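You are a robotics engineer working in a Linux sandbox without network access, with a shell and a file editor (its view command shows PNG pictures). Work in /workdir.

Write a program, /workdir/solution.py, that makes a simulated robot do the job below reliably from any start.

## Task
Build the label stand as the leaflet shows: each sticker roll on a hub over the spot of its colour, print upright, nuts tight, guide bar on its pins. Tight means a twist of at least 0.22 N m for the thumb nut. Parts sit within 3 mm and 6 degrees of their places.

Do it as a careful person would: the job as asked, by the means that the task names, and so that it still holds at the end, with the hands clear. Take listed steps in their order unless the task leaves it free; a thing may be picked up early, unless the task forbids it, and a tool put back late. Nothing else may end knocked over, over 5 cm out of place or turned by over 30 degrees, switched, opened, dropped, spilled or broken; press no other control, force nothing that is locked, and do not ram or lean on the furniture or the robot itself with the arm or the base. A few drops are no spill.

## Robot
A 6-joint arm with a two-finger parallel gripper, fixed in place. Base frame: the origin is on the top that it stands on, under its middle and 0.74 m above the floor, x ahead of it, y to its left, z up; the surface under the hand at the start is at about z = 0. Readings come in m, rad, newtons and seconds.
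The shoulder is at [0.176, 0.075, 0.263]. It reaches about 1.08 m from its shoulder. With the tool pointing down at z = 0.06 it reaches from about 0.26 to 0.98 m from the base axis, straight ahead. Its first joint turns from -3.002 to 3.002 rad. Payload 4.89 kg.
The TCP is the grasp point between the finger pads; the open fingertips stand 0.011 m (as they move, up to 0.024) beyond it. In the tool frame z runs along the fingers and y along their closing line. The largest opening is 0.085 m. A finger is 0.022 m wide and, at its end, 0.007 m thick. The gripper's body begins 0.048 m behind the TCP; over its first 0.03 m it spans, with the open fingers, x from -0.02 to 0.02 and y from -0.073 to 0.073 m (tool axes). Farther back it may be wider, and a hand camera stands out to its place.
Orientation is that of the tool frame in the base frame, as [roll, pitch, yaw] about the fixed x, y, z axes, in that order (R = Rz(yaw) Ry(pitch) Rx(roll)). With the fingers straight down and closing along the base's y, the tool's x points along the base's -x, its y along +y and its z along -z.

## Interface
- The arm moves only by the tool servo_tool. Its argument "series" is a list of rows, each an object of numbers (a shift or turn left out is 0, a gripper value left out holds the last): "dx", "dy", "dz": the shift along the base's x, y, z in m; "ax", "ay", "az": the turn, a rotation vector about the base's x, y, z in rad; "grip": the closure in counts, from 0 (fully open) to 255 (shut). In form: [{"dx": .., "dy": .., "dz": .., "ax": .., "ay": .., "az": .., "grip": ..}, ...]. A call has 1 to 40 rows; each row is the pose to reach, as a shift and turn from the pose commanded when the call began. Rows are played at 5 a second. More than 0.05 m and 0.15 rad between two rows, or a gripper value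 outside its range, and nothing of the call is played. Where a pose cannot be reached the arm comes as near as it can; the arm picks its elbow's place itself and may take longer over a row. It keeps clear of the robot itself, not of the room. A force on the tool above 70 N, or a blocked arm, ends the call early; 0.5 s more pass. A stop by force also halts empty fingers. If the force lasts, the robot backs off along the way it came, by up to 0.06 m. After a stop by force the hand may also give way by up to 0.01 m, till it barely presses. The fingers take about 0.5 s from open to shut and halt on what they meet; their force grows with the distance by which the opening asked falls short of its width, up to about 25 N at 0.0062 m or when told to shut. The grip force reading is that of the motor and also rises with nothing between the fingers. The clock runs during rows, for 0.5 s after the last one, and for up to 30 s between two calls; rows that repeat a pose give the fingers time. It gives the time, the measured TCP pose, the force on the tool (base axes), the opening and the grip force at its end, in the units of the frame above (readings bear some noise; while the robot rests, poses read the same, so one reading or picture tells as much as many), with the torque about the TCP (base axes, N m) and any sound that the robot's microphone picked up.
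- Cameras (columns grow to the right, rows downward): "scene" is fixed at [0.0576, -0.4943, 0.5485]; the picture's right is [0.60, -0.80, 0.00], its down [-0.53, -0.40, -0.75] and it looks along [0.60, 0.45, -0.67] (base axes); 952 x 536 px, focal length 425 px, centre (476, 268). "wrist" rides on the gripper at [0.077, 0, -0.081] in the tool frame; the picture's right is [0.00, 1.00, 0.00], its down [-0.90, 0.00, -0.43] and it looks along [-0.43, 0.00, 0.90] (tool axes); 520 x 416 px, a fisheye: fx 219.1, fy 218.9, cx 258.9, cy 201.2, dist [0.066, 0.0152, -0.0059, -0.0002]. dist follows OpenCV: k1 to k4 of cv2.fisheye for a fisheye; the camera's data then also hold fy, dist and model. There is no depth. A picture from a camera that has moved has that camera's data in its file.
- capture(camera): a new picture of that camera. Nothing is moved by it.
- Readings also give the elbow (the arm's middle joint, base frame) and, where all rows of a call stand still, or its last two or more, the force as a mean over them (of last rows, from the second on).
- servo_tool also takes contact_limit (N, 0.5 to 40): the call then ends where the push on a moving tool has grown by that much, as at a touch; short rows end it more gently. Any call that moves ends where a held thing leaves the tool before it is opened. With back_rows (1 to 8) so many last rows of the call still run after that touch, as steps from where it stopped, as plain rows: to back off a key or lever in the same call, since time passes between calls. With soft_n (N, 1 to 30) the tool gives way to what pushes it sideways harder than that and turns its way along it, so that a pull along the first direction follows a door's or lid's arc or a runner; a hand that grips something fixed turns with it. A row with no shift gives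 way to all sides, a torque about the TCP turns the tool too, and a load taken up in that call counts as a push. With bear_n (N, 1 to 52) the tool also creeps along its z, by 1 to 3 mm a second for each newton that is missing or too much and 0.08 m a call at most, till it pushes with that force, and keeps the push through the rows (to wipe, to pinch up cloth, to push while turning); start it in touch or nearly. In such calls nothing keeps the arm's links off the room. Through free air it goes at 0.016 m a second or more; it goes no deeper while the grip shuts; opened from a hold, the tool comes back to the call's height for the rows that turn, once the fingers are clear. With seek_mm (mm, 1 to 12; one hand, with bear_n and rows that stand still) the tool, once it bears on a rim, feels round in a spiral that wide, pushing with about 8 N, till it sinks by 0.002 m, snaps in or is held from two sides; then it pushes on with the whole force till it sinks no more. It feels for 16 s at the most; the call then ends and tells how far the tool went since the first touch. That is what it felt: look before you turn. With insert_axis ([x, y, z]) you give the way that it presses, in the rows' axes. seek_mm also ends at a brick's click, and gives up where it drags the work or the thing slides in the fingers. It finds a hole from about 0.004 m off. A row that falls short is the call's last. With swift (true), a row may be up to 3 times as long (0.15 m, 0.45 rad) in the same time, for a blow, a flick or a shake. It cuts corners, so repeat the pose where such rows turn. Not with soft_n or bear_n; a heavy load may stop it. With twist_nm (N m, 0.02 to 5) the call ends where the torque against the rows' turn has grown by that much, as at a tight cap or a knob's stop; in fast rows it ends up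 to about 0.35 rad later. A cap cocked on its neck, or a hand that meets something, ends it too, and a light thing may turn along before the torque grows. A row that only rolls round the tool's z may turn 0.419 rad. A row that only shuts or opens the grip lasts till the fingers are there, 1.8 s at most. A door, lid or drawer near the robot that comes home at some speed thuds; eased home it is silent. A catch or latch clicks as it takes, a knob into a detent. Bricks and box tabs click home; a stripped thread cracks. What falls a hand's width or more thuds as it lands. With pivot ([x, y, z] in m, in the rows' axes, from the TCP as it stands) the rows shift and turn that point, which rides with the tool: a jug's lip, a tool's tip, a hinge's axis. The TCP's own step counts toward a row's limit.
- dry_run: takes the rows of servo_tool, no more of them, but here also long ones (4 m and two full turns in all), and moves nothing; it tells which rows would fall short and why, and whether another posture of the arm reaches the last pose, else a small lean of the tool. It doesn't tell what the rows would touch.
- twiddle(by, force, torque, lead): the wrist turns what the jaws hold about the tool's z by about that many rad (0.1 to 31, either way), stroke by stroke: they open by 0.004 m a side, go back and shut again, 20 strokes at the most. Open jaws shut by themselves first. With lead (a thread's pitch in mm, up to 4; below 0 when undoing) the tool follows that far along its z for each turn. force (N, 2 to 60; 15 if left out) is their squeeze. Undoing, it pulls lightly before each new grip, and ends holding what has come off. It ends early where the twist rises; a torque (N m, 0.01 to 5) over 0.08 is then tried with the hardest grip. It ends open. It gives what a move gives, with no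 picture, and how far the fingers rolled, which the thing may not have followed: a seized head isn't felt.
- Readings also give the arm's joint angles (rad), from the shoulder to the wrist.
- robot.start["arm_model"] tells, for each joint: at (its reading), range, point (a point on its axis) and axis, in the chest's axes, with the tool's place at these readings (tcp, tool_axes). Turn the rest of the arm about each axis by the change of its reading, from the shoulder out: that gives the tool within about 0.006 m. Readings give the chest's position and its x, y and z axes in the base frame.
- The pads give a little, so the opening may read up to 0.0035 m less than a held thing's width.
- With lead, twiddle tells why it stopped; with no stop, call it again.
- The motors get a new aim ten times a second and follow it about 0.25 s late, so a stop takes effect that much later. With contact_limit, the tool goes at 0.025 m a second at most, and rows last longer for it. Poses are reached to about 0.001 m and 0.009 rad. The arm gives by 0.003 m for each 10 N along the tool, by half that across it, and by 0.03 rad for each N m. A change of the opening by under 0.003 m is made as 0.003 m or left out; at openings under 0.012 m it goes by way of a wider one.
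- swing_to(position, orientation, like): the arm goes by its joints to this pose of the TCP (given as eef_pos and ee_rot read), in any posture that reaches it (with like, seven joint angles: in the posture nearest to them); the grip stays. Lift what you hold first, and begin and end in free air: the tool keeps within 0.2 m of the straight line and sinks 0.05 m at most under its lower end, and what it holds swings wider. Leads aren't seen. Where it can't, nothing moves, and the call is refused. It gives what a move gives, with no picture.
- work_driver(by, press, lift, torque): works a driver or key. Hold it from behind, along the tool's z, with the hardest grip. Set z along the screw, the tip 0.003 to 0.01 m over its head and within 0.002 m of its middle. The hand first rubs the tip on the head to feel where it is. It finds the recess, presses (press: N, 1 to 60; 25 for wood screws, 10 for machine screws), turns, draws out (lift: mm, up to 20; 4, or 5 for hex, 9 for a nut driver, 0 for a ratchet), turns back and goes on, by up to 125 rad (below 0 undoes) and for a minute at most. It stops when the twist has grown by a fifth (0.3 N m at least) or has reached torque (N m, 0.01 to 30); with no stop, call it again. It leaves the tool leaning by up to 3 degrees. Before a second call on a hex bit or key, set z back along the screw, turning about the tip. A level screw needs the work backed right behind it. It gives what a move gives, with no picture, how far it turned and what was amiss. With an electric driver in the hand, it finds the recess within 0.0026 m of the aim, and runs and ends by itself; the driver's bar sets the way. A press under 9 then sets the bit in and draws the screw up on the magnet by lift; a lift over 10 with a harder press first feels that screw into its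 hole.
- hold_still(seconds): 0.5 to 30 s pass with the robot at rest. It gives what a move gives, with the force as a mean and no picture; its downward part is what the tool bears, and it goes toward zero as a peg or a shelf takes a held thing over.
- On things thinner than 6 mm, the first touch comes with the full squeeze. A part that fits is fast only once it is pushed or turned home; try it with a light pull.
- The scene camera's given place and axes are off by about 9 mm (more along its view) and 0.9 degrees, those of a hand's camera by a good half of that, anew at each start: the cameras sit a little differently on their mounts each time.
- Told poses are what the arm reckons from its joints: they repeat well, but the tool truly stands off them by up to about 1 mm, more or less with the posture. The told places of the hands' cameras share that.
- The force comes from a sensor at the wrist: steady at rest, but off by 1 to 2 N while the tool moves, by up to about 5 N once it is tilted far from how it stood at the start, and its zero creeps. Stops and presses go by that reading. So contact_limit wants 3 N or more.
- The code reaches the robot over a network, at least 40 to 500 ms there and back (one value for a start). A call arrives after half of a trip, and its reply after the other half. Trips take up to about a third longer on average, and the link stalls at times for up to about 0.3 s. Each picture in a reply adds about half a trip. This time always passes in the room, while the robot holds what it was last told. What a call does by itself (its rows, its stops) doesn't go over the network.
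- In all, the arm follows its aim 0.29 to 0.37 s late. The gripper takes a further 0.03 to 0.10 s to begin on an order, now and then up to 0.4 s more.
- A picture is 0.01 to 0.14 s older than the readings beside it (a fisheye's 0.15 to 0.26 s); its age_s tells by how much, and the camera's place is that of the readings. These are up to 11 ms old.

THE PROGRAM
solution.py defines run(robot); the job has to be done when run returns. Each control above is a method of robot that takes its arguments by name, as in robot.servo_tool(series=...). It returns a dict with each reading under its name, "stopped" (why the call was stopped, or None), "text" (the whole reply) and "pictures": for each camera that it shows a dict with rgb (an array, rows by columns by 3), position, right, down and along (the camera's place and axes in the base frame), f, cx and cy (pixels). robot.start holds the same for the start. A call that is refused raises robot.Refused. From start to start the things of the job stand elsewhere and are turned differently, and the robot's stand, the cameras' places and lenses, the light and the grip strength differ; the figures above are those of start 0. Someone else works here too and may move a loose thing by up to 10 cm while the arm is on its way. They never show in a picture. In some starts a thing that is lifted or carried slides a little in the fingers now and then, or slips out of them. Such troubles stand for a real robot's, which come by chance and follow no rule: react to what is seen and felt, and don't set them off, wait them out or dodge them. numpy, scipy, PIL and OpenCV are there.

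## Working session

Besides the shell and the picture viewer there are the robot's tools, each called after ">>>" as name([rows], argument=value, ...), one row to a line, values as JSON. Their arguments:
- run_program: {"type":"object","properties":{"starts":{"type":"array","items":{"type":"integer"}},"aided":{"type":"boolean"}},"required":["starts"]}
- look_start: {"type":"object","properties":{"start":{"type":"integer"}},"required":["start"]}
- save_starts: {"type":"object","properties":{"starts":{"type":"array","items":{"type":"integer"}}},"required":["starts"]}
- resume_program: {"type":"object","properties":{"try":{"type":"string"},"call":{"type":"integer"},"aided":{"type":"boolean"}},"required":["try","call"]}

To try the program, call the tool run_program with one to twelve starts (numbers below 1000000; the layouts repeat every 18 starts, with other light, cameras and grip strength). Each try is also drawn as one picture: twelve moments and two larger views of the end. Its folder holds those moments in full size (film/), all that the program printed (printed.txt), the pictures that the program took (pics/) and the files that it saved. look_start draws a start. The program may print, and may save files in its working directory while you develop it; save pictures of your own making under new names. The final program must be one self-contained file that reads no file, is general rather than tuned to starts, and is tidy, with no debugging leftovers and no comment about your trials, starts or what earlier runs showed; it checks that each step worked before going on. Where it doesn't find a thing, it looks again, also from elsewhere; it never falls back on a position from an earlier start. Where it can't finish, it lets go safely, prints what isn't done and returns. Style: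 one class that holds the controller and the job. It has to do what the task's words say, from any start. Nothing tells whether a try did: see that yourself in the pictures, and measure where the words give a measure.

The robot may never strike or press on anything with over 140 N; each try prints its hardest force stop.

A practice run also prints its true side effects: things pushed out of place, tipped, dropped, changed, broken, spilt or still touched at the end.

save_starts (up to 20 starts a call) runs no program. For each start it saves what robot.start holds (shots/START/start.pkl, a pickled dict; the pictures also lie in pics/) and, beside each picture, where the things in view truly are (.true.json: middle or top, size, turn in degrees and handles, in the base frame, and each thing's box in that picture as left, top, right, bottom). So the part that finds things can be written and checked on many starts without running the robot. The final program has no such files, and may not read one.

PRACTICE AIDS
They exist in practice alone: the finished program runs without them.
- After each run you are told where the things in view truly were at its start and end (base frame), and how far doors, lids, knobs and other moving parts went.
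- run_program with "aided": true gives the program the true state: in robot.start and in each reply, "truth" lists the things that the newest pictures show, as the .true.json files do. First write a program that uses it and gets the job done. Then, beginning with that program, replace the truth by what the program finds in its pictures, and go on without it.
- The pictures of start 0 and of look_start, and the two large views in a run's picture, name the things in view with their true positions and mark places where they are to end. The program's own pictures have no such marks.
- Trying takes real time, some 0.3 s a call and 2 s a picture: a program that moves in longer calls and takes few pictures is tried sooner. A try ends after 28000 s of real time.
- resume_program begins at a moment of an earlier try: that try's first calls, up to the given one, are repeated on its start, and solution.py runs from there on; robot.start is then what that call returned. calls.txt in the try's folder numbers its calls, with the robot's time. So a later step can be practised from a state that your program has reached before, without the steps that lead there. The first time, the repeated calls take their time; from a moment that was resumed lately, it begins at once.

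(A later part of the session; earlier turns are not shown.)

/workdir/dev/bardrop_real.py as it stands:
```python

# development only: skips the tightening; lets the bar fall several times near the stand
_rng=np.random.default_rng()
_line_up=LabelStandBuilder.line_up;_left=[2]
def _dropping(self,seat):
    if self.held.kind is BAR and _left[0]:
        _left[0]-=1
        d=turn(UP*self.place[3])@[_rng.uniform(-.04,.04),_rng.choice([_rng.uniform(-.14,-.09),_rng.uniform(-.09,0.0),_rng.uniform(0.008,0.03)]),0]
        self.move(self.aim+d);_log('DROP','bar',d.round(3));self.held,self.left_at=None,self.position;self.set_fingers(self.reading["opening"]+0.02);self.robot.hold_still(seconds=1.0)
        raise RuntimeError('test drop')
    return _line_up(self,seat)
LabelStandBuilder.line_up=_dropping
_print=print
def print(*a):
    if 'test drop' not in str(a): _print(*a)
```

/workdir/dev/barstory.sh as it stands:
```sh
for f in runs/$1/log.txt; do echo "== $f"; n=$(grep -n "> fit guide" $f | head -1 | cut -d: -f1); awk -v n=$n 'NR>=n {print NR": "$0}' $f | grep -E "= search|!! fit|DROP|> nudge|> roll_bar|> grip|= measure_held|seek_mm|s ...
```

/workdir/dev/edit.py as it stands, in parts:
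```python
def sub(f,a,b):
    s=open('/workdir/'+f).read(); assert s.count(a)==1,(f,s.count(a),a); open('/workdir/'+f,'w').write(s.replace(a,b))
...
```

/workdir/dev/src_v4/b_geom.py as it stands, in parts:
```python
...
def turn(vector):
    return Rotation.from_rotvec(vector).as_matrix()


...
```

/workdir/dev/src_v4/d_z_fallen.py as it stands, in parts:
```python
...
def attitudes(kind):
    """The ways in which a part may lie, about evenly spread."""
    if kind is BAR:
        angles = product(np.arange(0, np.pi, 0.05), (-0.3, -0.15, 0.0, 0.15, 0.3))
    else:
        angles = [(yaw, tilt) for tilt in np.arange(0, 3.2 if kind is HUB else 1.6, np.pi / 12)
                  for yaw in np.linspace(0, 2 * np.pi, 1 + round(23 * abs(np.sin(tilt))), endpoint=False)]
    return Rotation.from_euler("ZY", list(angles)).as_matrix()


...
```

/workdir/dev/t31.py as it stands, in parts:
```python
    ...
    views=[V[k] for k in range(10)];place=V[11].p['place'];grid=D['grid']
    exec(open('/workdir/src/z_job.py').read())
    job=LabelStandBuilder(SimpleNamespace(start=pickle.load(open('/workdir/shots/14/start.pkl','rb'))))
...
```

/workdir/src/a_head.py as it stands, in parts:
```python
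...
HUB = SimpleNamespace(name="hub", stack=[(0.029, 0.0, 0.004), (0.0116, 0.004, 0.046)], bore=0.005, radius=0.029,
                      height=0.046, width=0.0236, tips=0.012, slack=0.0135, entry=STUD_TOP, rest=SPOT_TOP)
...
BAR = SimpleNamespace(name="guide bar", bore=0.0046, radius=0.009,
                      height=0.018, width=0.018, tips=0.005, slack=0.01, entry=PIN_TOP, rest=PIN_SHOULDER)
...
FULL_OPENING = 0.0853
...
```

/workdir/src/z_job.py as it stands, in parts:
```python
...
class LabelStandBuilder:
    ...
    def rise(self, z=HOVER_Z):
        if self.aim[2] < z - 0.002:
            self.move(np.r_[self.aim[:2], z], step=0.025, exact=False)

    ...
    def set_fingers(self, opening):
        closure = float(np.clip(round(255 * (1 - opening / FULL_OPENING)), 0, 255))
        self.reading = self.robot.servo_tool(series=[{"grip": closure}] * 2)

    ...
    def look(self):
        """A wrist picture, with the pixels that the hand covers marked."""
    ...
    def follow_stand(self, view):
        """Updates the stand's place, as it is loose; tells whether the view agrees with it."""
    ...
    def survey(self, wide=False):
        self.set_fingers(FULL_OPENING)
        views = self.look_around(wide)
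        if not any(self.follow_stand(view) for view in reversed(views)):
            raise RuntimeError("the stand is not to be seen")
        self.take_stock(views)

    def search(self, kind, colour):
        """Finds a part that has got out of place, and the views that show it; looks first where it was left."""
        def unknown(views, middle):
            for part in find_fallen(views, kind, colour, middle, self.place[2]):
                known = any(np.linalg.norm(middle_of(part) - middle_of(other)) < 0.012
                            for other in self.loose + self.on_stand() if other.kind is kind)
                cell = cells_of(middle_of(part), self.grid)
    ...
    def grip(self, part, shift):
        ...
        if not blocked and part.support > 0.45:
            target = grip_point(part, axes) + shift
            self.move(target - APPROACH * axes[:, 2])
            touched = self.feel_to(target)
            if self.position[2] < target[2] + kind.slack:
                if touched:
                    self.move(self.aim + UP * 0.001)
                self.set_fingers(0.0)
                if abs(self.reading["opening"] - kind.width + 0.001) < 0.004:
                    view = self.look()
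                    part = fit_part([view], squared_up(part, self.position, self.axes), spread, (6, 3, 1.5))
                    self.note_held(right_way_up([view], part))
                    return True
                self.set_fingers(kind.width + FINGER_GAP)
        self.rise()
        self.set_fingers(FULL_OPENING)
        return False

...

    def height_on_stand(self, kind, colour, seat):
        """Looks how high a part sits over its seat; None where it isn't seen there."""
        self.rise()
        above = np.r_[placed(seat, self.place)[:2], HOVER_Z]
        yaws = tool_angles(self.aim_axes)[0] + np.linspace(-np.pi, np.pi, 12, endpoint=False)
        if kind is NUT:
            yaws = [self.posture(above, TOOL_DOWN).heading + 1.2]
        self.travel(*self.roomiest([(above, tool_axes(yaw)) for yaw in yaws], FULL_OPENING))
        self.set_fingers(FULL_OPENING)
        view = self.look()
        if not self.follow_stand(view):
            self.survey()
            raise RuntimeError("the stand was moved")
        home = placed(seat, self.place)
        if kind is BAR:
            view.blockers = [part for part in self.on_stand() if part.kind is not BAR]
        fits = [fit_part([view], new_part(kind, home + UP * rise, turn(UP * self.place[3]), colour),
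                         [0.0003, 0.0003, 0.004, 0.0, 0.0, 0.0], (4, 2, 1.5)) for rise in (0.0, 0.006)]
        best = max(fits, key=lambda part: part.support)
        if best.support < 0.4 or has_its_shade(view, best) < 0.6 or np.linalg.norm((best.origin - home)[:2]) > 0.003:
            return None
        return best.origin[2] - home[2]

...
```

```bash
cd /workdir && cat > /tmp/e.py <<'EOF'
exec(open('dev/edit.py').read())
sub('src/d_z_fallen.py','''        angles = product(np.arange(0, np.pi, 0.05), (-0.3, -0.15, 0.0, 0.15, 0.3))
    else:
        angles = [(yaw, tilt) for tilt in np.arange(0, 3.2 if kind is HUB else 1.6, np.pi / 12)
                  for yaw in np.linspace(0, 2 * np.pi, 1 + round(23 * abs(np.sin(tilt))), endpoint=False)]
    return Rotation.from_euler("ZY", list(angles)).as_matrix()
''','''        slants = [(tilt, 0.0) for tilt in (-0.3, -0.15, 0.0, 0.15, 0.3)] + [(0.0, -0.55), (0.0, 0.55)]
        angles = [(yaw, *slant) for yaw, slant in product(np.arange(0, np.pi, 0.05), slants)]
    else:
        angles = [(yaw, tilt, 0.0) for tilt in np.arange(0, 3.2 if kind is HUB else 1.6, np.pi / 12)
                  for yaw in np.linspace(0, 2 * np.pi, 1 + round(23 * abs(np.sin(tilt))), endpoint=False)]
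    return Rotation.from_euler("ZYX", angles).as_matrix()
''')
s=open('dev/bardrop_real.py').read()
s=s.replace('_left=[2]','_left=[1]').replace('_rng.uniform(-.04,.04),_rng.choice([_rng.uniform(-.14,-.09),_rng.uniform(-.09,0.0),_rng.uniform(0.008,0.03)])','_rng.uniform(-.03,.03),_rng.uniform(-.019,-.011)')
open('dev/barwedge.py','w').write(s)
EOF
python3 /tmp/e.py && grep -n uniform dev/barwedge.py && ./build.sh dev/trace.py dev/barwedge.py
```

```text
8:        d=turn(UP*self.place[3])@[_rng.uniform(-.03,.03),_rng.uniform(-.019,-.011),0]
built
```

>>> run_program(starts=[286,245,237,224,201,203], aided=true)

```text
start 286: the program ran to its end; ended at 2320 s after 979 calls; force stops 0; side effects: none; picture: runs/035_start286/film.png
truly, at the start (base frame, m): roll hub middle [0.777, -0.101, 0.023], turned -174.0 degrees; sticker roll middle [0.454, -0.316, 0.02], turned -100.0 degrees; roll hub middle [0.905, -0.153, 0.023], turned -47.0 degrees; sticker roll middle [0.362, -0.366, 0.02], turned -3.0 degrees; roll hub middle [0.859, -0.29, 0.023], turned 120.0 degrees; sticker roll middle [0.45, -0.098, 0.02], turned -100.0 degrees; guide bar middle [0.651, -0.307, 0.009], turned 178.0 degrees; thumb nut middle [0.658, -0.041, 0.009], turned 81.0 degrees; thumb nut middle [0.372, -0.136, 0.009], turned 65.0 degrees; thumb nut middle [0.699, -0.103, 0.009], turned 159.0 degrees; label stand base middle [0.63, -0.22, 0.037], turned -180.0 degrees; handheld scanner middle [0.295, -0.185, 0.011], turned -179.0 degrees
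truly, at the end (base frame, m): roll hub middle [0.544, -0.232, 0.036], turned -173.0 degrees; sticker roll middle [0.714, -0.235, 0.037], turned -106.0 degrees; roll hub middle [0.714, -0.234, 0.036], turned 10.0 degrees; sticker roll middle [0.629, -0.234, 0.037], turned -45.0 degrees; roll hub middle [0.629, -0.233, 0.036], turned 119.0 degrees; sticker roll middle [0.544, -0.233, 0.037], turned -105.0 degrees; guide bar middle [0.629, -0.178, 0.036], turned 180.0 degrees; thumb nut middle [0.629, -0.233, 0.068], turned 69.0 degrees; thumb nut middle [0.544, -0.232, 0.068], turned 80.0 degrees; thumb nut middle [0.714, -0.234, 0.068], turned 149.0 degrees; label stand base middle [0.629, -0.219, 0.037], turned 179.0 degrees; leaflet middle [0.65, -0.519, 0.133], turned -179.0 degrees
Step for the hub: the hub slipped out of the fingers.
Step for the guide bar: the stand was moved.
Step for the guide bar: the guide bar could not be stood up.
While setting a part down, the guide bar slipped out of the fingers.
Step for the guide bar: the guide bar slipped out of the fingers.
Step for the guide bar: the guide bar slipped out of the fingers.
The label stand is built.

start 245: the program ran to its end; ended at 1054 s after 382 calls; force stops 0; side effects: none; picture: runs/035_start245/film.png
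truly, at the start (base frame, m): roll hub middle [0.492, -0.692, 0.023], turned -105.0 degrees; sticker roll middle [0.468, -0.472, 0.02], turned -102.0 degrees; roll hub middle [0.357, -0.887, 0.023], turned 133.0 degrees; sticker roll middle [0.08, -0.565, 0.02], turned -172.0 degrees; roll hub middle [0.535, -0.601, 0.023], turned 29.0 degrees; sticker roll middle [0.17, -0.453, 0.02], turned -50.0 degrees; guide bar middle [0.228, -0.745, 0.009], turned -36.0 degrees; thumb nut middle [0.435, -0.869, 0.009], turned 138.0 degrees; thumb nut middle [0.271, -0.363, 0.009], turned 7.0 degrees; thumb nut middle [0.182, -0.346, 0.009], turned 156.0 degrees; label stand base middle [0.29, -0.601, 0.037], turned 135.0 degrees; handheld scanner middle [0.078, -0.339, 0.011], turned 136.0 degrees; handheld scanner middle [0.018, -0.279, 0.011], turned 137.0 degrees
truly, at the end (base frame, m): roll hub middle [0.28, -0.608, 0.036], turned -105.0 degrees; sticker roll middle [0.34, -0.669, 0.037], turned -117.0 degrees; roll hub middle [0.339, -0.67, 0.036], turned 133.0 degrees; sticker roll middle [0.281, -0.608, 0.037], turned 172.0 degrees; roll hub middle [0.221, -0.549, 0.036], turned 28.0 degrees; sticker roll middle [0.22, -0.55, 0.037], turned -60.0 degrees; guide bar middle [0.318, -0.572, 0.036], turned 134.0 degrees; thumb nut middle [0.34, -0.67, 0.068], turned 123.0 degrees; thumb nut middle [0.28, -0.609, 0.068], turned -9.0 degrees; thumb nut middle [0.221, -0.548, 0.068], turned 145.0 degrees; label stand base middle [0.29, -0.599, 0.037], turned 134.0 degrees; leaflet middle [0.068, -0.8, 0.133], turned 134.0 degrees
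The label stand is built.

start 237: the program ran to its end; ended at 1046 s after 387 calls; force stops 0; side effects: none; picture: runs/035_start237/film.png
truly, at the start (base frame, m): roll hub middle [0.76, -0.148, 0.023], turned 37.0 degrees; sticker roll middle [0.586, -0.077, 0.02], turned 15.0 degrees; roll hub middle [0.963, -0.347, 0.023], turned -25.0 degrees; sticker roll middle [0.376, -0.359, 0.02], turned 88.0 degrees; roll hub middle [0.793, -0.03, 0.023], turned -29.0 degrees; sticker roll middle [0.5, -0.12, 0.02], turned 11.0 degrees; guide bar middle [0.675, -0.395, 0.009], turned -18.0 degrees; thumb nut middle [0.888, -0.218, 0.009], turned 24.0 degrees; thumb nut middle [0.709, -0.041, 0.009], turned 91.0 degrees; thumb nut middle [0.403, -0.119, 0.009], turned 111.0 degrees
truly, at the end (base frame, m): roll hub middle [0.544, -0.282, 0.036], turned 37.0 degrees; sticker roll middle [0.714, -0.282, 0.037], turned -28.0 degrees; roll hub middle [0.714, -0.281, 0.036], turned -55.0 degrees; sticker roll middle [0.628, -0.281, 0.037], turned 89.0 degrees; roll hub middle [0.628, -0.281, 0.036], turned -32.0 degrees; sticker roll middle [0.544, -0.282, 0.037], turned 71.0 degrees; guide bar middle [0.629, -0.228, 0.036], turned 0.0 degrees; thumb nut middle [0.714, -0.282, 0.068], turned 4.0 degrees; thumb nut middle [0.629, -0.281, 0.068], turned 75.0 degrees; thumb nut middle [0.544, -0.281, 0.068], turned 104.0 degrees; label stand base middle [0.629, -0.267, 0.037], turned 180.0 degrees; leaflet middle [0.583, -0.559, 0.133], turned -180.0 degrees
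The label stand is built.

start 224: the program ran to its end; ended at 1350 s after 524 calls; force stops 0; side effects: none; picture: runs/035_start224/film.png
truly, at the start (base frame, m): roll hub middle [0.181, 0.761, 0.023], turned 93.0 degrees; sticker roll middle [0.062, 0.483, 0.02], turned 40.0 degrees; roll hub middle [0.07, 0.646, 0.023], turned 64.0 degrees; sticker roll middle [0.485, 0.315, 0.02], turned 4.0 degrees; roll hub middle [0.393, 0.861, 0.023], turned 71.0 degrees; sticker roll middle [0.06, 0.324, 0.02], turned 174.0 degrees; guide bar middle [0.352, 0.495, 0.009], turned -90.0 degrees; thumb nut middle [0.18, 0.886, 0.009], turned -158.0 degrees; thumb nut middle [0.048, 0.737, 0.009], turned -56.0 degrees; thumb nut middle [0.162, 0.38, 0.009], turned 7.0 degrees
truly, at the end (base frame, m): roll hub middle [0.282, 0.578, 0.036], turned 92.0 degrees; sticker roll middle [0.284, 0.663, 0.037], turned 41.0 degrees; roll hub middle [0.281, 0.494, 0.036], turned 63.0 degrees; sticker roll middle [0.283, 0.578, 0.037], turned -16.0 degrees; roll hub middle [0.283, 0.663, 0.036], turned 70.0 degrees; sticker roll middle [0.282, 0.494, 0.037], turned -157.0 degrees; guide bar middle [0.228, 0.579, 0.036], turned 89.0 degrees; thumb nut middle [0.283, 0.663, 0.068], turned -176.0 degrees; thumb nut middle [0.282, 0.578, 0.068], turned -64.0 degrees; thumb nut middle [0.281, 0.493, 0.068], turned -7.0 degrees; label stand base middle [0.268, 0.579, 0.037], turned -91.0 degrees; leaflet middle [0.569, 0.584, 0.133], turned -89.0 degrees
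Step for the guide bar: the stand was moved.
The label stand is built.

start 201: the program ran to its end; ended at 1262 s after 487 calls; force stops 0; side effects: none; picture: runs/035_start201/film.png
truly, at the start (base frame, m): roll hub middle [0.76, -0.148, 0.023], turned 37.0 degrees; sticker roll middle [0.586, -0.077, 0.02], turned 15.0 degrees; roll hub middle [0.962, -0.347, 0.023], turned -25.0 degrees; sticker roll middle [0.376, -0.359, 0.02], turned 87.0 degrees; roll hub middle [0.793, -0.03, 0.023], turned -29.0 degrees; sticker roll middle [0.5, -0.12, 0.02], turned 11.0 degrees; guide bar middle [0.674, -0.395, 0.009], turned -18.0 degrees; thumb nut middle [0.888, -0.218, 0.009], turned 24.0 degrees; thumb nut middle [0.709, -0.042, 0.009], turned 91.0 degrees; thumb nut middle [0.403, -0.119, 0.009], turned 111.0 degrees
truly, at the end (base frame, m): roll hub middle [0.543, -0.282, 0.036], turned 37.0 degrees; sticker roll middle [0.714, -0.284, 0.037], turned -61.0 degrees; roll hub middle [0.714, -0.283, 0.036], turned -54.0 degrees; sticker roll middle [0.628, -0.284, 0.037], turned 132.0 degrees; roll hub middle [0.628, -0.283, 0.036], turned -29.0 degrees; sticker roll middle [0.543, -0.283, 0.037], turned -45.0 degrees; guide bar middle [0.629, -0.229, 0.036], turned 0.0 degrees; thumb nut middle [0.713, -0.283, 0.068], turned 4.0 degrees; thumb nut middle [0.628, -0.283, 0.068], turned 75.0 degrees; thumb nut middle [0.543, -0.282, 0.068], turned 105.0 degrees; label stand base middle [0.629, -0.269, 0.037], turned 180.0 degrees; leaflet middle [0.583, -0.56, 0.133], turned -180.0 degrees
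Step for the guide bar: the stand was moved.
The label stand is built.

start 203: the program ran to its end; ended at 1129 s after 424 calls; force stops 0; side effects: none; picture: runs/035_start203/film.png
truly, at the start (base frame, m): roll hub middle [0.772, -0.183, 0.023], turned 142.0 degrees; sticker roll middle [0.36, -0.316, 0.02], turned 163.0 degrees; roll hub middle [0.902, -0.25, 0.023], turned 84.0 degrees; sticker roll middle [0.332, -0.408, 0.02], turned -13.0 degrees; roll hub middle [0.804, -0.433, 0.023], turned 57.0 degrees; sticker roll middle [0.397, -0.095, 0.02], turned -133.0 degrees; guide bar middle [0.571, -0.393, 0.009], turned 178.0 degrees; thumb nut middle [0.585, -0.028, 0.009], turned 163.0 degrees; thumb nut middle [0.599, -0.121, 0.009], turned 74.0 degrees; thumb nut middle [0.516, -0.157, 0.009], turned 115.0 degrees; leaflet middle [0.532, -0.559, 0.133], turned -179.0 degrees; label stand base middle [0.58, -0.27, 0.037], turned -180.0 degrees; battery pack middle [0.235, -0.375, 0.011], turned 176.0 degrees; handheld scanner middle [0.245, -0.235, 0.011], turned -179.0 degrees; battery pack middle [0.15, -0.375, 0.011], turned 179.0 degrees; handheld scanner middle [0.16, -0.235, 0.011], turned -178.0 degrees
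truly, at the end (base frame, m): roll hub middle [0.493, -0.274, 0.036], turned 140.0 degrees; sticker roll middle [0.662, -0.283, 0.037], turned 162.0 degrees; roll hub middle [0.662, -0.282, 0.036], turned 82.0 degrees; sticker roll middle [0.578, -0.279, 0.037], turned -47.0 degrees; roll hub middle [0.578, -0.278, 0.036], turned 54.0 degrees; sticker roll middle [0.493, -0.275, 0.037], turned -137.0 degrees; guide bar middle [0.567, -0.24, 0.033], turned 178.0 degrees; thumb nut middle [0.578, -0.278, 0.068], turned 145.0 degrees; thumb nut middle [0.663, -0.282, 0.068], turned 60.0 degrees; thumb nut middle [0.493, -0.275, 0.068], turned 104.0 degrees; label stand base middle [0.579, -0.264, 0.037], turned 178.0 degrees
Step for the guide bar: the stand was moved.
Step for the guide bar: the stand was moved.
Step for the guide bar: the stand was moved.
Step for the guide bar: the stand was moved.
Step for the guide bar: the stand was moved.
Not done: guide bar
```

```bash
cd /workdir && awk '/DROP/{f=1} f' runs/035_start203/log.txt | grep -v 'servo' | head -60 | cut -c1-200; cat src/c_stand.py
```

```text
DROP bar [-0.013 -0.011  0.   ]
  #333 t973.4 hold_ {'seconds': 1.0} [ 615.4 -237.1  123.3] [177.8  -0.2   0.1] F [-0.3, -0.4, 0.0] op 0.0384  
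!! fit test drop
> fit guide bar 1
  #339 capture pic80
= follow_stand False [ 577.71 -278.14    0.74] -2.44
> survey
  #344 capture pic81
  #346 capture pic82
  #348 capture pic83
  #350 capture pic84
= follow_stand True [ 577.66 -277.87    0.74] -2.43
= take_stock None 
    
!! height_on_stand the stand was moved
!! fit the stand was moved
> fit guide bar 1
  #358 capture pic85
= follow_stand False [ 577.66 -277.87    0.74] -2.43
> survey
  #362 capture pic86
  #364 capture pic87
  #366 capture pic88
  #368 capture pic89
= follow_stand True [ 577.59 -278.36    0.74] -2.32
= take_stock None 
    
!! height_on_stand the stand was moved
!! fit the stand was moved
> fit guide bar 1
  #376 capture pic90
= follow_stand False [ 577.59 -278.36    0.74] -2.32
> survey
  #380 capture pic91
  #382 capture pic92
  #384 capture pic93
  #386 capture pic94
= follow_stand True [ 578.73 -281.2     0.74] -2.06
= take_stock None 
    
!! height_on_stand the stand was moved
!! fit the stand was moved
> fit guide bar 1
  #394 capture pic95
= follow_stand False [ 578.73 -281.2     0.74] -2.06
> survey
  #398 capture pic96
  #400 capture pic97
  #402 capture pic98
  #404 capture pic99
= follow_stand True [ 578.78 -280.46    0.74] -1.99
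= take_stock None 
    
!! height_on_stand the stand was moved
!! fit the stand was moved
> fit guide bar 1
  #412 capture pic100
= follow_stand False [ 578.78 -280.46    0.74] -1.99
> survey
  #416 capture pic101
# ---------------------------------------------------------------- finding the stand

def stud_points(z):
    return np.array([[k * STUD_PITCH, 0.0, z] for k in (-1, 0, 1)])


def stand_outline(eye, place):
    """The rims of the spots and the plate's silhouette, in the stand's frame."""
    x, y, _ = unplaced(eye, place)
    side_in_view = (y < PLATE_BACK, x > PLATE_HALF_LENGTH, y > PLATE_FRONT, x < -PLATE_HALF_LENGTH)
    heights = np.where(side_in_view, PLATE_BOTTOM, PLATE_TOP)
    plate = rectangle(PLATE_HALF_LENGTH, PLATE_BACK, PLATE_FRONT, heights, (48, 24))
    return np.concatenate([plate] + [circle(SPOT_RADIUS, SPOT_TOP, k * STUD_PITCH, 60) for k in (-1, 0, 1)])


def find_bare_stand(view, middle, reach, cell=0.003):
    """Looks for three coloured spots in a row on a dark plate; gives its place and their colours, or None."""
    grid = level_grid([middle[0], middle[1], SPOT_TOP], reach, cell)
    rgb, _ = from_above(view, grid)
    spots = {}
    for colour in HUES:
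        mask = coloured(rgb, colour)
        score = ring_mean(mask, 0.0, 0.033, cell) - ring_mean(mask, 0.040, 0.048, cell)
        spots[colour] = [(grid[at], score[at]) for at in peaks(score, 0.5, 0.04 / cell, 6)]
    best, best_score = None, 0.0
    for colours in permutations(HUES):
        for row in product(*(spots[colour] for colour in colours)):
            points = np.array([point for point, _ in row])
            along = points[2] - points[0]
            place = np.r_[points.mean(0)[:2], 0.0, np.arctan2(along[1], along[0])]
            miss = np.abs(placed(stud_points(SPOT_TOP), place) - points).max()
            if miss > 0.015:
                continue
            front, behind = (np.median(sample(view.rgb, project(view, placed(
                line([-0.1, y, SPOT_TOP], [0.1, y, SPOT_TOP])[:, 0], place)))) for y in (0.055, -0.064))
            score = sum(value for _, value in row) - 50 * miss
            if front < 0.85 * behind and score > best_score:
                best, best_score = SimpleNamespace(place=place, colours=colours, pixels=project(view, points)), score
    return best


def calibrate(views, sightings):
    """The stand's place and the wrist camera's seat on its mount, from several views of the spots."""
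    spread = np.array([0.03, 0.03, 0.003, 0.1] + [0.005] * 3 + [0.012] * 3)
    guess = np.r_[sightings[0].place, np.zeros(6)]

    def misfit(change):
        numbers = guess + change * spread
        spots = placed(stud_points(SPOT_TOP), numbers[:4])
        return np.concatenate([(project(remounted(view, numbers[4:]), spots) - sighting.pixels).ravel()
                               for view, sighting in zip(views, sightings)] + [change])

    def model(numbers):
        return [(remounted(view, numbers[4:]), placed(outline, numbers[:4])) for view, outline in zip(views, outlines)]

    outlines = [stand_outline(view.position, guess[:4]) for view in views]
    rough = guess + spread * least_squares(misfit, np.zeros(10), loss="soft_l1").x
    numbers = fit_outlines(model, rough, spread, (5, 3, 2, 1.5))
    support = np.median([edge_support(view, outline)[0] for view, outline in model(numbers)])
    return numbers[:4], numbers[4:], support


def track_stand(view, place, parts, spans, twist):
    """The stand's place near a known one, and how well the edges in view bear it out (None if too few are)."""
    outline = stand_outline(view.position, place)
    outline = outline[in_sight(placed(outline[:, 0], place), view.position, parts)]
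    place = fit_outlines(lambda trial: [(view, placed(outline, trial))], place, [0.002, 0.002, 0.0, twist], spans)
    support, seen = edge_support(view, placed(outline, place))
    return place, support if seen * len(outline) > 50 else None


def find_moved_stand(view, place, colours, cell=0.003):
    """Rough places near the old one where the stand's outline and the rims of its spots show."""
    grid = level_grid(place[:3] + UP * SPOT_TOP, 0.3, cell)
    rgb, shown = from_above(view, grid)
    edges = np.clip(np.hypot(*np.gradient(np.log(cv2.GaussianBlur(rgb.max(2), (0, 0), 1.0) + 8))), 0, 0.1) * 10 * shown
    rims = [ring_mean(coloured(rgb, colour), 0.030, SPOT_RADIUS, cell) for colour in colours]
    found = []
    for yaw in place[3] + np.arange(-0.8, 0.8, 0.04):
        def summed(image, points, yaw=yaw):
            kernel = np.zeros((105, 105), np.float32)
            columns, rows = np.round(placed(points, np.array([0, 0, 0, yaw]))[:, :2] / cell + 52).astype(int).T
            kernel[rows, columns] = 1.0
            return cv2.filter2D(image.astype(np.float32), -1, kernel / kernel.sum())

        score = summed(edges, stand_outline(place[:3], place)[:, 0])
        score += sum(summed(rim, stud[None]) for rim, stud in zip(rims, stud_points(0.0))) / 3
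        found += [(score[at], np.r_[grid[at][:2], place[2], yaw]) for at in peaks(score, 0.5, 1, 1)]
    return [guess for _, guess in sorted(found, key=lambda item: -item[0])[:4]]
```

```bash
cd /workdir && bash dev/barstory.sh '035_start286' 80 | cut -c1-170; grep -n "follow_stand" runs/035_start203/log.txt | tail -32 | head -14
```

```text
== runs/035_start286/log.txt
476: > grip o[ 650.6 -307. 0.3]  s0.97 [ 0.018 -0.0005 0. ]
487: = measure_held None o[-17.2 -0.2 32.1]  s0.67 tilt1.9 TRUE d[ 0.2 -0.4 -2.4] tilt0
492: DROP bar [-0.003 -0.014 0. ]
519: !! fit the stand was moved
546: = search [ o[ 625.7 -189.9 24.1]  s0.80 TRUE [(' bar', [0.626, -0.195, 0.032], 33)]
553: > grip o[ 625.7 -190. 24.1]  s0.84 [-0.038 0.0004 -0.0002]
573: = search [ o[ 630.7 -172.6 11. ]  s0.69 TRUE [(' bar', [0.627, -0.196, 0.032], 28)]
580: > grip o[ 630.5 -172.5 11. ]  s0.65 [-0.023 0.0002 0. ]
586: #439 t1208.0  [ 596.6 -183.1 65. ] [ -0.6 -16.9 0.1]
598: = search [ o[ 627. -201.6 29.8]  s0.72 TRUE [(' bar', [0.627, -0.196, 0.032], 33)]
605: > grip o[ 626.5 -202.8 26.2]  s0.80 [-0.043 -0.0001 -0.0016]
625: = search [ o[ 630.3 -182.3 19.8]  s0.73 TRUE [(' bar', [0.627, -0.196, 0.032], 33)]
632: > grip o[ 630.3 -182.2 19.6]  s0.71 [-0.043 0.0004 -0.0001]
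638: #485 t1301.2  [ 590. -169.1 61.9] [-0.7 -0.3 -0.1]
650: = search [ o[ 619.4 -177.6 20. ]  s0.67 TRUE [(' bar', [0.627, -0.195, 0.032], 35)]
657: > grip o[ 621.8 -177. 22.8]  s0.65 [-0.0329 0.001 0.0019]
663: #507 t1346.3  [ 584.7 -168.1 61.9] [-0.6 0.1 0.2]
675: = search [ o[ 623.9 -199.4 33.9]  s0.70 TRUE [(' bar', [0.627, -0.195, 0.032], 37)]
682: > grip o[ 626.5 -202.3 25.6]  s0.84 [-0.038 0.0002 0.0003]
702: = search [ o[ 626.5 -203.4 28.9]  s0.78 TRUE [(' bar', [0.627, -0.196, 0.033], 27)]
703: > nudge o[ 626.5 -203.4 28.9]  s0.78
710: #549 t1441.3  [ 494.9 -194.7 53. ] [-90.3 -0.3 -0.1]
722: = search [ o[ 631.9 -172.1 10.3]  s0.70 TRUE [(' bar', [0.635, -0.196, 0.032], 32)]
729: > grip o[ 631.9 -172.1 10.3]  s0.65 [-0.028 0.0003 -0.0001]
735: #571 t1489.6  [ 592.3 -181.9 65.7] [ -0.5 -16.9 -0.3]
747: = search [ o[ 634. -201.8 29.8]  s0.77 TRUE [(' bar', [0.635, -0.196, 0.032], 32)]
754: > grip o[ 634.7 -203. 26.5]  s0.83 [-0.048 -0.0001 -0.0015]
774: = search [ o[ 630.2 -182.4 20.5]  s0.76 TRUE [(' bar', [0.635, -0.195, 0.032], 33)]
781: > grip o[ 630.3 -182.4 20.2]  s0.74 [-0.043 0.0004 0. ]
787: #617 t1584.8  [ 591.2 -171.6 67.9] [-0.8 -0.1 0. ]
792: !! fit the could not be stood up
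810: = search [ o[ 631.9 -170.7 6.4]  s0.65 TRUE [(' bar', [0.635, -0.196, 0.032], 33)]
818: > grip o[ 632.5 -170.9 7.2]  s0.60 [ 0.0379 0.0005 -0.0021]
824: #646 t1640.2  [ 670.2 -179.7 65.5] [-179.1 0.3 0.4]
837: = search [ o[ 628.7 -200.7 31.3]  s0.65 TRUE [(' bar', [0.635, -0.196, 0.032], 33)]
844: > grip o[ 626.7 -203.2 26. ]  s0.73 [-0.043 0.0004 -0.0001]
864: = search [ o[ 631.5 -172.2 10.6]  s0.65 TRUE [(' bar', [0.636, -0.196, 0.033], 27)]
871: > grip o[ 631.5 -172.1 10.5]  s0.61 [-0.028 0.0003 -0. ]
877: #693 t1744.5  [ 593.3 -181.6 65.7] [ -0.4 -17.6 -0.3]
889: = search [ o[ 635.5 -202.9 27. ]  s0.78 TRUE [(' bar', [0.636, -0.196, 0.032], 32)]
896: > grip o[ 635.3 -203. 26.8]  s0.83 [-0.048 0.0004 -0.0006]
916: = search [ o[ 630.6 -163.7 27.6]  s0.65 TRUE [(' bar', [0.636, -0.196, 0.033], 26)]
923: > grip o[ 630.7 -163.8 26. ]  s0.64 [-0.043 0.0004 -0.0001]
929: #739 t1842.1  [ 590.3 -173.6 67.7] [-0.9 0.1 -0. ]
941: = search [ o[ 636. -203.5 28.9]  s0.82 TRUE [(' bar', [0.636, -0.196, 0.033], 26)]
948: > grip o[ 635.8 -203.7 28.7]  s0.83 [-0.048 0.0003 -0.0004]
961: #767 t1902.9  [829.3 -10.9 33.3] [-0.4 0. 0.2]
963: > roll_bar_over
979: = search [ o[877.8 -20.7 8.7]  s0.94 TRUE [(' bar', [0.878, -0.03, 0.009], 90)]
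986: > grip o[877.6 -20.9 8.6]  s0.96 [-0.008 0. -0. ]
996: #798 t1968.0 servo [868.9 -32.8 142.9] [-0.2 0.3 -0. ]
1007: = search [ o[876.8 -21. 7.9]  s0.96 TRUE [(' bar', [0.877, -0.03, 0.009], 90)]
1014: > grip o[876.7 -21.3 7.9]  s0.96 [-0.008 0.0001 -0. ]
1027: #824 t2026.0  [869.4 -14.1 28.3] [-0.4 0.4 0. ]
1029: > roll_bar_over
1045: = search [ o[878.5 -32.4 -0.3]  s0.95 TRUE []
1052: > grip o[878.2 -32.6 -0.2]  s0.96 [-0.008 0.0001 -0. ]
1063: = measure_held None o[-7.8 0.1 29.1]  s0.86 tilt0.4 TRUE d[-0.5 -0. 0.1] tilt180
1065: #858 t2092.4 servo [762.7 -96.3 119. ] [-0.6 0.1 -0. ]
1067: !! fit the slipped out of the fingers
1086: = search [ o[810.8 -71.8 -0.7]  s0.92 TRUE [(' bar', [0.811, -0.072, 0.009], 180)]
1093: > grip o[810.5 -72. -0.3]  s0.93 [-0.008 0.0001 -0. ]
1104: = measure_held None o[-7.8 0.1 28.5]  s0.88 tilt0.5 TRUE d[-1.2 -0.6 -0.6] tilt180
1106: #890 t2151.3 servo [ 703.2 -130. 119.5] [-0.8 -0.1 0.1]
1108: !! fit the slipped out of the fingers
1127: = search [ o[ 753.3 -142.3 8.8]  s0.94 TRUE [(' bar', [0.754, -0.133, 0.009], 90)]
1134: > grip o[ 753. -142.3 8.9]  s0.95 [-0.0426 0.0059 -0.0002]
1147: #922 t2216.5  [835. -13.5 29.2] [-0.7 0.3 -0.2]
1149: > roll_bar_over
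1165: = search [ o[877.9 -30.4 -0.8]  s0.95 TRUE [(' bar', [0.878, -0.031, 0.009], 0)]
1172: > grip o[877.7 -30.5 -0.5]  s0.95 [-0.008 0. -0. ]
1183: = measure_held None o[-7.9 0.5 27.6]  s0.89 tilt1.0 TRUE d[-0.9 -0.3 0.7] tilt0
1188: = measure_held None o[-8.6 0.3 26.8]  s0.93 tilt0.9 TRUE d[-0.2 0.2 0.8] tilt1
1193: = measure_held None o[-8.5 0.1 27.2]  s0.95 tilt0.2 TRUE d[-0.5 -0.2 0.6] tilt1
1209: #973 t2307.7  [ 586.5 -179.2 69.1] [-0.3 0.4 0.3]
1212: #976 t2314.3  [ 672. -178.9 68.8] [-0.8 0. -0.1]
154:= follow_stand True [ 579.61 -284.01    0.74] -0.04
182:= follow_stand True [ 579.87 -283.89    0.74] -0.04
187:= follow_stand True [ 580.13 -284.12    0.74] -0.04
196:= follow_stand True [ 580.05 -284.      0.74] 0.03
222:= follow_stand True [ 580.49 -283.62    0.74] 0.03
227:= follow_stand True [ 580.3  -283.85    0.74] 0.03
236:= follow_stand True [ 579.93 -283.91    0.74] -0.01
260:= follow_stand True [ 580.03 -284.01    0.74] -0.01
265:= follow_stand True [ 579.44 -284.13    0.74] -0.01
274:= follow_stand True [ 579.95 -283.93    0.74] -0.08
298:= follow_stand True [ 580.32 -284.11    0.74] -0.08
303:= follow_stand True [ 580.25 -284.28    0.74] -0.08
313:= follow_stand True [ 580.16 -284.36    0.74] -0.06
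326:= follow_stand True [ 578.7  -279.48    0.74] -2.56
```

```bash
cd /workdir && for r in 553,563 605,615 682,692 754,764 948,960; do sed -n ${r}p runs/035_start286/log.txt | cut -c1-150; echo; done
```

```text
> grip guide bar  o[ 625.7 -190.    24.1] z[-0.012 -0.563  0.826] s0.84 [-0.038   0.0004 -0.0002]
  #410 t1149.0 servo  [ 587.4 -195.9  135.5] [-0.7  0.   0.1] F [0.8, 0.9, 0.4] op 0.0325  
  #411 t1150.3 servo  [ 587.4 -195.9  135.5] [-0.7  0.   0.1] F [0.3, 0.7, 0.2] op 0.0325  
  #412 t1153.3 servo {'contact_limit': 5.0} [ 587.4 -195.9   91.4] [-0.7  0.   0.1] F [0.4, 0.7, 0.8] op 0.0325  
  #413 capture pic97
  #414 t1154.8 servo  [ 587.3 -195.8   91.4] [-0.7  0.   0.1] F [0.6, 1.0, 0.3] op 0.0325  
  #415 t1157.5 servo {'contact_limit': 5.0} [ 587.7 -196.4   51.3] [-0.7 -0.1  0.1] F [0.6, 2.0, 0.3] op 0.0325  
  #416 t1159.3 servo  [ 588.2 -196.9   54.2] [-0.7 -0.2  0.2] F [0.9, 1.0, 6.8] op 0.0213  
  #417 t1161.5 servo  [ 588.3 -196.9   56.4] [-0.7 -0.1  0.2] F [0.5, 1.5, -0.4] op 0.0319  
  #418 t1163.5 servo  [ 587.2 -196.3  134.9] [-0.7 -0.1  0.2] F [0.5, 1.0, -0.8] op 0.0319  
  #419 t1165.0 servo  [ 587.2 -196.3  134.8] [-0.7 -0.1  0.2] F [0.5, 0.7, -1.2] op 0.0851  

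> grip guide bar  o[ 626.5 -202.8   26.2] z[0.001 0.823 0.568] s0.80 [-0.043  -0.0001 -0.0016]
  #456 t1243.8 servo  [ 582.8 -191.1  134.9] [ 0.  -0.4 -0. ] F [0.5, 1.6, -0.1] op 0.0325  
  #457 t1245.2 servo  [ 582.8 -192.1  134.5] [-0.5 -0.4 -0. ] F [0.7, 1.2, 0.8] op 0.0325  
  #458 t1248.3 servo {'contact_limit': 5.0} [ 582.6 -192.3   89.2] [-0.5 -0.4 -0. ] F [0.6, 1.4, 0.3] op 0.0325  
  #459 capture pic107
  #460 t1249.9 servo  [ 582.6 -192.3   89.2] [-0.5 -0.4 -0. ] F [0.6, 1.3, 0.4] op 0.0325  
  #461 t1252.8 servo {'contact_limit': 5.0} [ 582.  -192.3   49.3] [-0.5 -0.4 -0. ] F [0.7, 1.0, 0.2] op 0.0325  
  #462 t1254.1 servo  [ 582.1 -194.9   50.4] [-0.6 -0.5 -0.4] F [0.1, -5.0, 0.8] op 0.0249  
  #463 t1255.9 servo  [ 582.1 -195.    50.3] [-0.6 -0.5 -0.4] F [0.6, 1.5, -0.1] op 0.0319  
  #464 t1257.8 servo  [ 582.1 -192.6  134.9] [-0.6 -0.4  0.2] F [0.3, 1.4, -0.5] op 0.0319  
  #465 t1259.4 servo  [ 582.1 -192.6  134.7] [-0.6 -0.4  0.2] F [0.2, 1.2, -0.4] op 0.0851  

> grip guide bar  o[ 626.5 -202.3   25.6] z[0.008 0.782 0.624] s0.84 [-0.038   0.0002  0.0003]
  #524 t1384.1 servo  [ 585.5 -190.4  135.5] [-0.4 -0.1 -0.2] F [0.4, 0.4, 0.6] op 0.0319  
  #525 t1385.5 servo  [ 587.9 -193.   135.4] [-0.4 -0.1 -0.2] F [0.5, 0.6, -0.2] op 0.0325  
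  #526 t1388.4 servo {'contact_limit': 5.0} [ 588.2 -193.1   92.1] [-0.4 -0.1 -0.2] F [0.6, 0.6, 0.2] op 0.0319  
  #527 capture pic122
  #528 t1390.0 servo  [ 588.1 -193.    92. ] [-0.4 -0.1 -0.2] F [0.7, 0.6, 0.4] op 0.0319  
  #529 t1392.7 servo {'contact_limit': 5.0} [ 588.4 -193.5   52.2] [-0.4 -0.1 -0.2] F [0.3, 1.4, 0.6] op 0.0319  
  #530 t1394.1 servo  [ 588.6 -195.8   55.1] [-0.6 -0.2 -0.5] F [-1.0, -4.3, 7.1] op 0.0224  
  #531 t1396.8 servo  [ 588.9 -196.5   58.4] [-0.6 -0.2 -0.5] F [0.6, 0.7, 0.1] op 0.0325  
  #532 t1398.8 servo  [ 588.1 -193.5  135.5] [-0.6 -0.1 -0. ] F [0.4, 1.4, -0.6] op 0.0325  
  #533 t1400.3 servo  [ 588.1 -193.5  135.5] [-0.6 -0.1 -0. ] F [0.3, 1.2, -0.4] op 0.0848  

> grip guide bar  o[ 634.7 -203.    26.5] z[0.002 0.829 0.56 ] s0.83 [-0.048  -0.0001 -0.0015]
  #588 t1526.6 servo  [ 585.8 -192.2  134.8] [-0.  -0.2  0.2] F [0.3, 1.6, 0.8] op 0.0325  
  #589 t1528.0 servo  [ 585.7 -193.1  134.6] [-0.5 -0.2  0.2] F [0.6, 0.6, 0.3] op 0.0325  
  #590 t1531.1 servo {'contact_limit': 5.0} [ 586.7 -193.5   90.2] [-0.5 -0.2  0.2] F [0.5, 1.1, 0.2] op 0.0325  
  #591 capture pic135
  #592 t1532.6 servo  [ 586.7 -193.5   90.2] [-0.5 -0.2  0.2] F [0.8, 0.8, 0.6] op 0.0325  
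  #593 t1535.6 servo {'contact_limit': 5.0} [ 586.  -193.6   49.7] [-0.5 -0.2  0.2] F [1.0, 1.0, 0.6] op 0.0325  
  #594 t1536.9 servo  [ 586.  -194.9   50.3] [-0.6 -0.2 -0.1] F [1.3, -3.7, 0.2] op 0.0249  
  #595 t1538.7 servo  [ 586.  -195.    50.2] [-0.6 -0.2 -0.1] F [1.0, 1.6, 0.0] op 0.0319  
  #596 t1540.6 servo  [ 585.9 -193.2  135. ] [-0.6 -0.2  0.4] F [1.3, 1.5, 0.4] op 0.0319  
  #597 t1542.2 servo  [ 585.9 -193.2  134.9] [-0.6 -0.2  0.4] F [1.1, 1.1, 0.6] op 0.0851  

> grip guide bar  o[ 635.8 -203.7   28.7] z[0.004 0.894 0.447] s0.83 [-0.048   0.0003 -0.0004]
  #756 t1879.8 servo  [ 588.  -192.7  135.4] [-0.2  0.3  0.1] F [0.9, 1.4, 0.8] op 0.0319  
  #757 t1881.1 servo  [ 588.  -192.7  135.4] [-0.2  0.3  0.1] F [1.2, 1.5, 0.7] op 0.0319  
  #758 t1884.1 servo {'contact_limit': 5.0} [ 587.4 -192.6   92.8] [-0.2  0.3  0.1] F [0.7, 1.4, 0.3] op 0.0319  
  #759 capture pic171
  #760 t1885.6 servo  [ 587.4 -192.6   92.8] [-0.2  0.3  0.1] F [1.0, 1.2, 0.2] op 0.0319  
  #761 t1888.3 servo {'contact_limit': 5.0} [ 587.7 -192.7   52.6] [-0.2  0.3  0.1] F [1.2, 0.5, 0.5] op 0.0319  
  #762 t1889.7 servo  [ 588.2 -195.    55.6] [-0.5 -0.1  0.1] F [1.8, -3.4, 6.3] op 0.0207  
  #763 capture pic172
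> set_down
  #764 t1891.8 servo  [ 586.7 -193.1  150.4] [-0.4  0.3  0.4] F [0.4, 1.2, -1.8] op 0.0179  
> carry_over [ 0.8776 -0.0138  0.0003]
  #766 t1895.8 servo  [829.  -11.  150.2] [-0.4  0.1  0.2] F [0.4, 0.7, -1.9] op 0.0179  
```

```bash
cd /workdir && cat > /tmp/e.py <<'EOF'
exec(open('dev/edit.py').read())
sub('src/z_job.py','''                if abs(self.reading["opening"] - kind.width + 0.001) < 0.004:
''','''                widest = np.hypot(BAR.width, BAR.height) if kind is BAR else kind.width + 0.003
                if kind.width - 0.005 < self.reading["opening"] < widest:
''')
sub('src/z_job.py','''    def height_on_stand(self, kind, colour, seat):
        """Looks how high a part sits over its seat; None where it isn't seen there."""
        self.rise()
''','''    def look_at_seat(self, kind, seat):
        """A picture from over a seat; over a nut, the wrist is left with room to turn."""
        self.rise()
''')
sub('src/z_job.py','''        self.set_fingers(FULL_OPENING)
        view = self.look()
        if not self.follow_stand(view):
            self.survey()
            raise RuntimeError("the stand was moved")
''','''        self.set_fingers(FULL_OPENING)
        return self.look()

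    def height_on_stand(self, kind, colour, seat):
        """Looks how high a part sits over its seat; None where it isn't seen there."""
        view = self.look_at_seat(kind, seat)
        if not self.follow_stand(view):
            self.survey()
            view = self.look_at_seat(kind, seat)
            if not self.follow_stand(view) and kind is not BAR:     # a bar that lies askew hides the stand's edges
                raise RuntimeError("the stand is not where it was")
''')
EOF
python3 /tmp/e.py && ./build.sh dev/trace.py dev/barwedge.py && awk 'length>120' src/*.py
```

```text
built
```

>>> run_program(starts=[286,203,214,221], aided=true)

```text
start 286: the program ran to its end; ended at 1386 s after 517 calls; force stops 0; side effects: none; picture: runs/036_start286/film.png
truly, at the start (base frame, m): roll hub middle [0.777, -0.101, 0.023], turned -174.0 degrees; sticker roll middle [0.454, -0.316, 0.02], turned -100.0 degrees; roll hub middle [0.905, -0.153, 0.023], turned -47.0 degrees; sticker roll middle [0.362, -0.366, 0.02], turned -3.0 degrees; roll hub middle [0.859, -0.29, 0.023], turned 120.0 degrees; sticker roll middle [0.45, -0.098, 0.02], turned -100.0 degrees; guide bar middle [0.651, -0.307, 0.009], turned 178.0 degrees; thumb nut middle [0.658, -0.041, 0.009], turned 81.0 degrees; thumb nut middle [0.372, -0.136, 0.009], turned 65.0 degrees; thumb nut middle [0.699, -0.103, 0.009], turned 159.0 degrees; label stand base middle [0.63, -0.22, 0.037], turned -180.0 degrees; handheld scanner middle [0.295, -0.185, 0.011], turned -179.0 degrees
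truly, at the end (base frame, m): roll hub middle [0.544, -0.231, 0.036], turned -144.0 degrees; sticker roll middle [0.714, -0.232, 0.037], turned -100.0 degrees; roll hub middle [0.715, -0.233, 0.036], turned -47.0 degrees; sticker roll middle [0.629, -0.231, 0.037], turned -32.0 degrees; roll hub middle [0.629, -0.232, 0.036], turned 119.0 degrees; sticker roll middle [0.545, -0.232, 0.037], turned -101.0 degrees; guide bar middle [0.63, -0.178, 0.036], turned 0.0 degrees; thumb nut middle [0.629, -0.232, 0.068], turned 68.0 degrees; thumb nut middle [0.544, -0.231, 0.068], turned 82.0 degrees; thumb nut middle [0.714, -0.232, 0.068], turned 149.0 degrees; label stand base middle [0.629, -0.218, 0.037], turned 180.0 degrees; leaflet middle [0.65, -0.519, 0.133], turned -179.0 degrees
Step for the guide bar: no loose guide bar is to be seen.
The label stand is built.

start 203: the program ran to its end; ended at 1198 s after 452 calls; force stops 0; side effects: none; picture: runs/036_start203/film.png
truly, at the start (base frame, m): roll hub middle [0.772, -0.183, 0.023], turned 142.0 degrees; sticker roll middle [0.36, -0.316, 0.02], turned 163.0 degrees; roll hub middle [0.902, -0.25, 0.023], turned 84.0 degrees; sticker roll middle [0.332, -0.408, 0.02], turned -13.0 degrees; roll hub middle [0.804, -0.433, 0.023], turned 57.0 degrees; sticker roll middle [0.397, -0.095, 0.02], turned -133.0 degrees; guide bar middle [0.571, -0.393, 0.009], turned 178.0 degrees; thumb nut middle [0.585, -0.028, 0.009], turned 163.0 degrees; thumb nut middle [0.599, -0.121, 0.009], turned 74.0 degrees; thumb nut middle [0.516, -0.157, 0.009], turned 115.0 degrees; leaflet middle [0.532, -0.559, 0.133], turned -179.0 degrees; label stand base middle [0.58, -0.27, 0.037],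 turned -180.0 degrees; battery pack middle [0.235, -0.375, 0.011], turned 176.0 degrees; handheld scanner middle [0.245, -0.235, 0.011], turned -179.0 degrees; battery pack middle [0.15, -0.375, 0.011], turned 179.0 degrees; handheld scanner middle [0.16, -0.235, 0.011], turned -178.0 degrees
truly, at the end (base frame, m): roll hub middle [0.493, -0.276, 0.036], turned 140.0 degrees; sticker roll middle [0.663, -0.282, 0.037], turned 161.0 degrees; roll hub middle [0.578, -0.279, 0.036], turned 82.0 degrees; sticker roll middle [0.578, -0.28, 0.037], turned -47.0 degrees; roll hub middle [0.663, -0.282, 0.036], turned 54.0 degrees; sticker roll middle [0.494, -0.277, 0.037], turned -134.0 degrees; guide bar middle [0.581, -0.225, 0.036], turned 178.0 degrees; thumb nut middle [0.578, -0.279, 0.068], turned 147.0 degrees; thumb nut middle [0.663, -0.282, 0.068], turned 57.0 degrees; thumb nut middle [0.493, -0.276, 0.068], turned 100.0 degrees; label stand base middle [0.579, -0.265, 0.037], turned 178.0 degrees; leaflet middle [0.532, -0.559, 0.133], turned -179.0 degrees
The label stand is built.

start 214: the program ran to its end; ended at 1233 s after 405 calls; force stops 0; side effects: none; picture: runs/036_start214/film.png
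truly, at the start (base frame, m): roll hub middle [0.777, -0.101, 0.023], turned -174.0 degrees; sticker roll middle [0.454, -0.316, 0.02], turned -100.0 degrees; roll hub middle [0.905, -0.153, 0.023], turned -47.0 degrees; sticker roll middle [0.362, -0.366, 0.02], turned -3.0 degrees; roll hub middle [0.859, -0.29, 0.023], turned 120.0 degrees; sticker roll middle [0.45, -0.098, 0.02], turned -100.0 degrees; guide bar middle [0.651, -0.307, 0.009], turned 178.0 degrees; thumb nut middle [0.658, -0.041, 0.009], turned 81.0 degrees; thumb nut middle [0.372, -0.136, 0.009], turned 65.0 degrees; thumb nut middle [0.699, -0.103, 0.009], turned 159.0 degrees; label stand base middle [0.63, -0.22, 0.037], turned -180.0 degrees; handheld scanner middle [0.295, -0.185, 0.011], turned -179.0 degrees
truly, at the end (base frame, m): roll hub middle [0.544, -0.232, 0.036], turned -174.0 degrees; sticker roll middle [0.712, -0.233, 0.037], turned 179.0 degrees; roll hub middle [0.713, -0.233, 0.036], turned -47.0 degrees; sticker roll middle [0.629, -0.233, 0.037], turned -52.0 degrees; roll hub middle [0.629, -0.232, 0.036], turned 119.0 degrees; sticker roll middle [0.544, -0.233, 0.037], turned -136.0 degrees; guide bar middle [0.628, -0.179, 0.036], turned 180.0 degrees; thumb nut middle [0.628, -0.233, 0.068], turned 63.0 degrees; thumb nut middle [0.543, -0.232, 0.068], turned 50.0 degrees; thumb nut middle [0.713, -0.233, 0.068], turned 146.0 degrees; label stand base middle [0.629, -0.219, 0.037], turned 180.0 degrees; leaflet middle [0.65, -0.519, 0.133], turned -179.0 degrees
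The label stand is built.

start 221: the program ran to its end; ended at 1220 s after 467 calls; force stops 0; side effects: none; picture: runs/036_start221/film.png
truly, at the start (base frame, m): roll hub middle [0.772, -0.183, 0.023], turned 142.0 degrees; sticker roll middle [0.36, -0.316, 0.02], turned 163.0 degrees; roll hub middle [0.902, -0.25, 0.023], turned 84.0 degrees; sticker roll middle [0.332, -0.408, 0.02], turned -13.0 degrees; roll hub middle [0.804, -0.433, 0.023], turned 57.0 degrees; sticker roll middle [0.397, -0.095, 0.02], turned -133.0 degrees; guide bar middle [0.571, -0.393, 0.009], turned 178.0 degrees; thumb nut middle [0.585, -0.028, 0.009], turned 163.0 degrees; thumb nut middle [0.599, -0.121, 0.009], turned 74.0 degrees; thumb nut middle [0.516, -0.157, 0.009], turned 115.0 degrees; battery pack middle [0.235, -0.375, 0.011], turned 176.0 degrees; leaflet middle [0.532, -0.559, 0.133], turned -179.0 degrees; handheld scanner middle [0.245, -0.235, 0.011], turned -179.0 degrees; battery pack middle [0.15, -0.375, 0.011], turned 179.0 degrees; handheld scanner middle [0.16, -0.235, 0.011], turned -178.0 degrees; label stand base middle [0.58, -0.27, 0.037], turned -180.0 degrees
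truly, at the end (base frame, m): roll hub middle [0.494, -0.281, 0.036], turned 142.0 degrees; sticker roll middle [0.664, -0.283, 0.037], turned 138.0 degrees; roll hub middle [0.664, -0.282, 0.036], turned 53.0 degrees; sticker roll middle [0.579, -0.283, 0.037], turned -30.0 degrees; roll hub middle [0.579, -0.282, 0.036], turned 60.0 degrees; sticker roll middle [0.494, -0.283, 0.037], turned -62.0 degrees; guide bar middle [0.579, -0.229, 0.036], turned 180.0 degrees; thumb nut middle [0.579, -0.282, 0.068], turned 147.0 degrees; thumb nut middle [0.664, -0.283, 0.068], turned 59.0 degrees; thumb nut middle [0.494, -0.282, 0.068], turned 102.0 degrees; label stand base middle [0.579, -0.268, 0.037], turned 180.0 degrees; leaflet middle [0.532, -0.559, 0.133], turned -179.0 degrees
The label stand is built.
```

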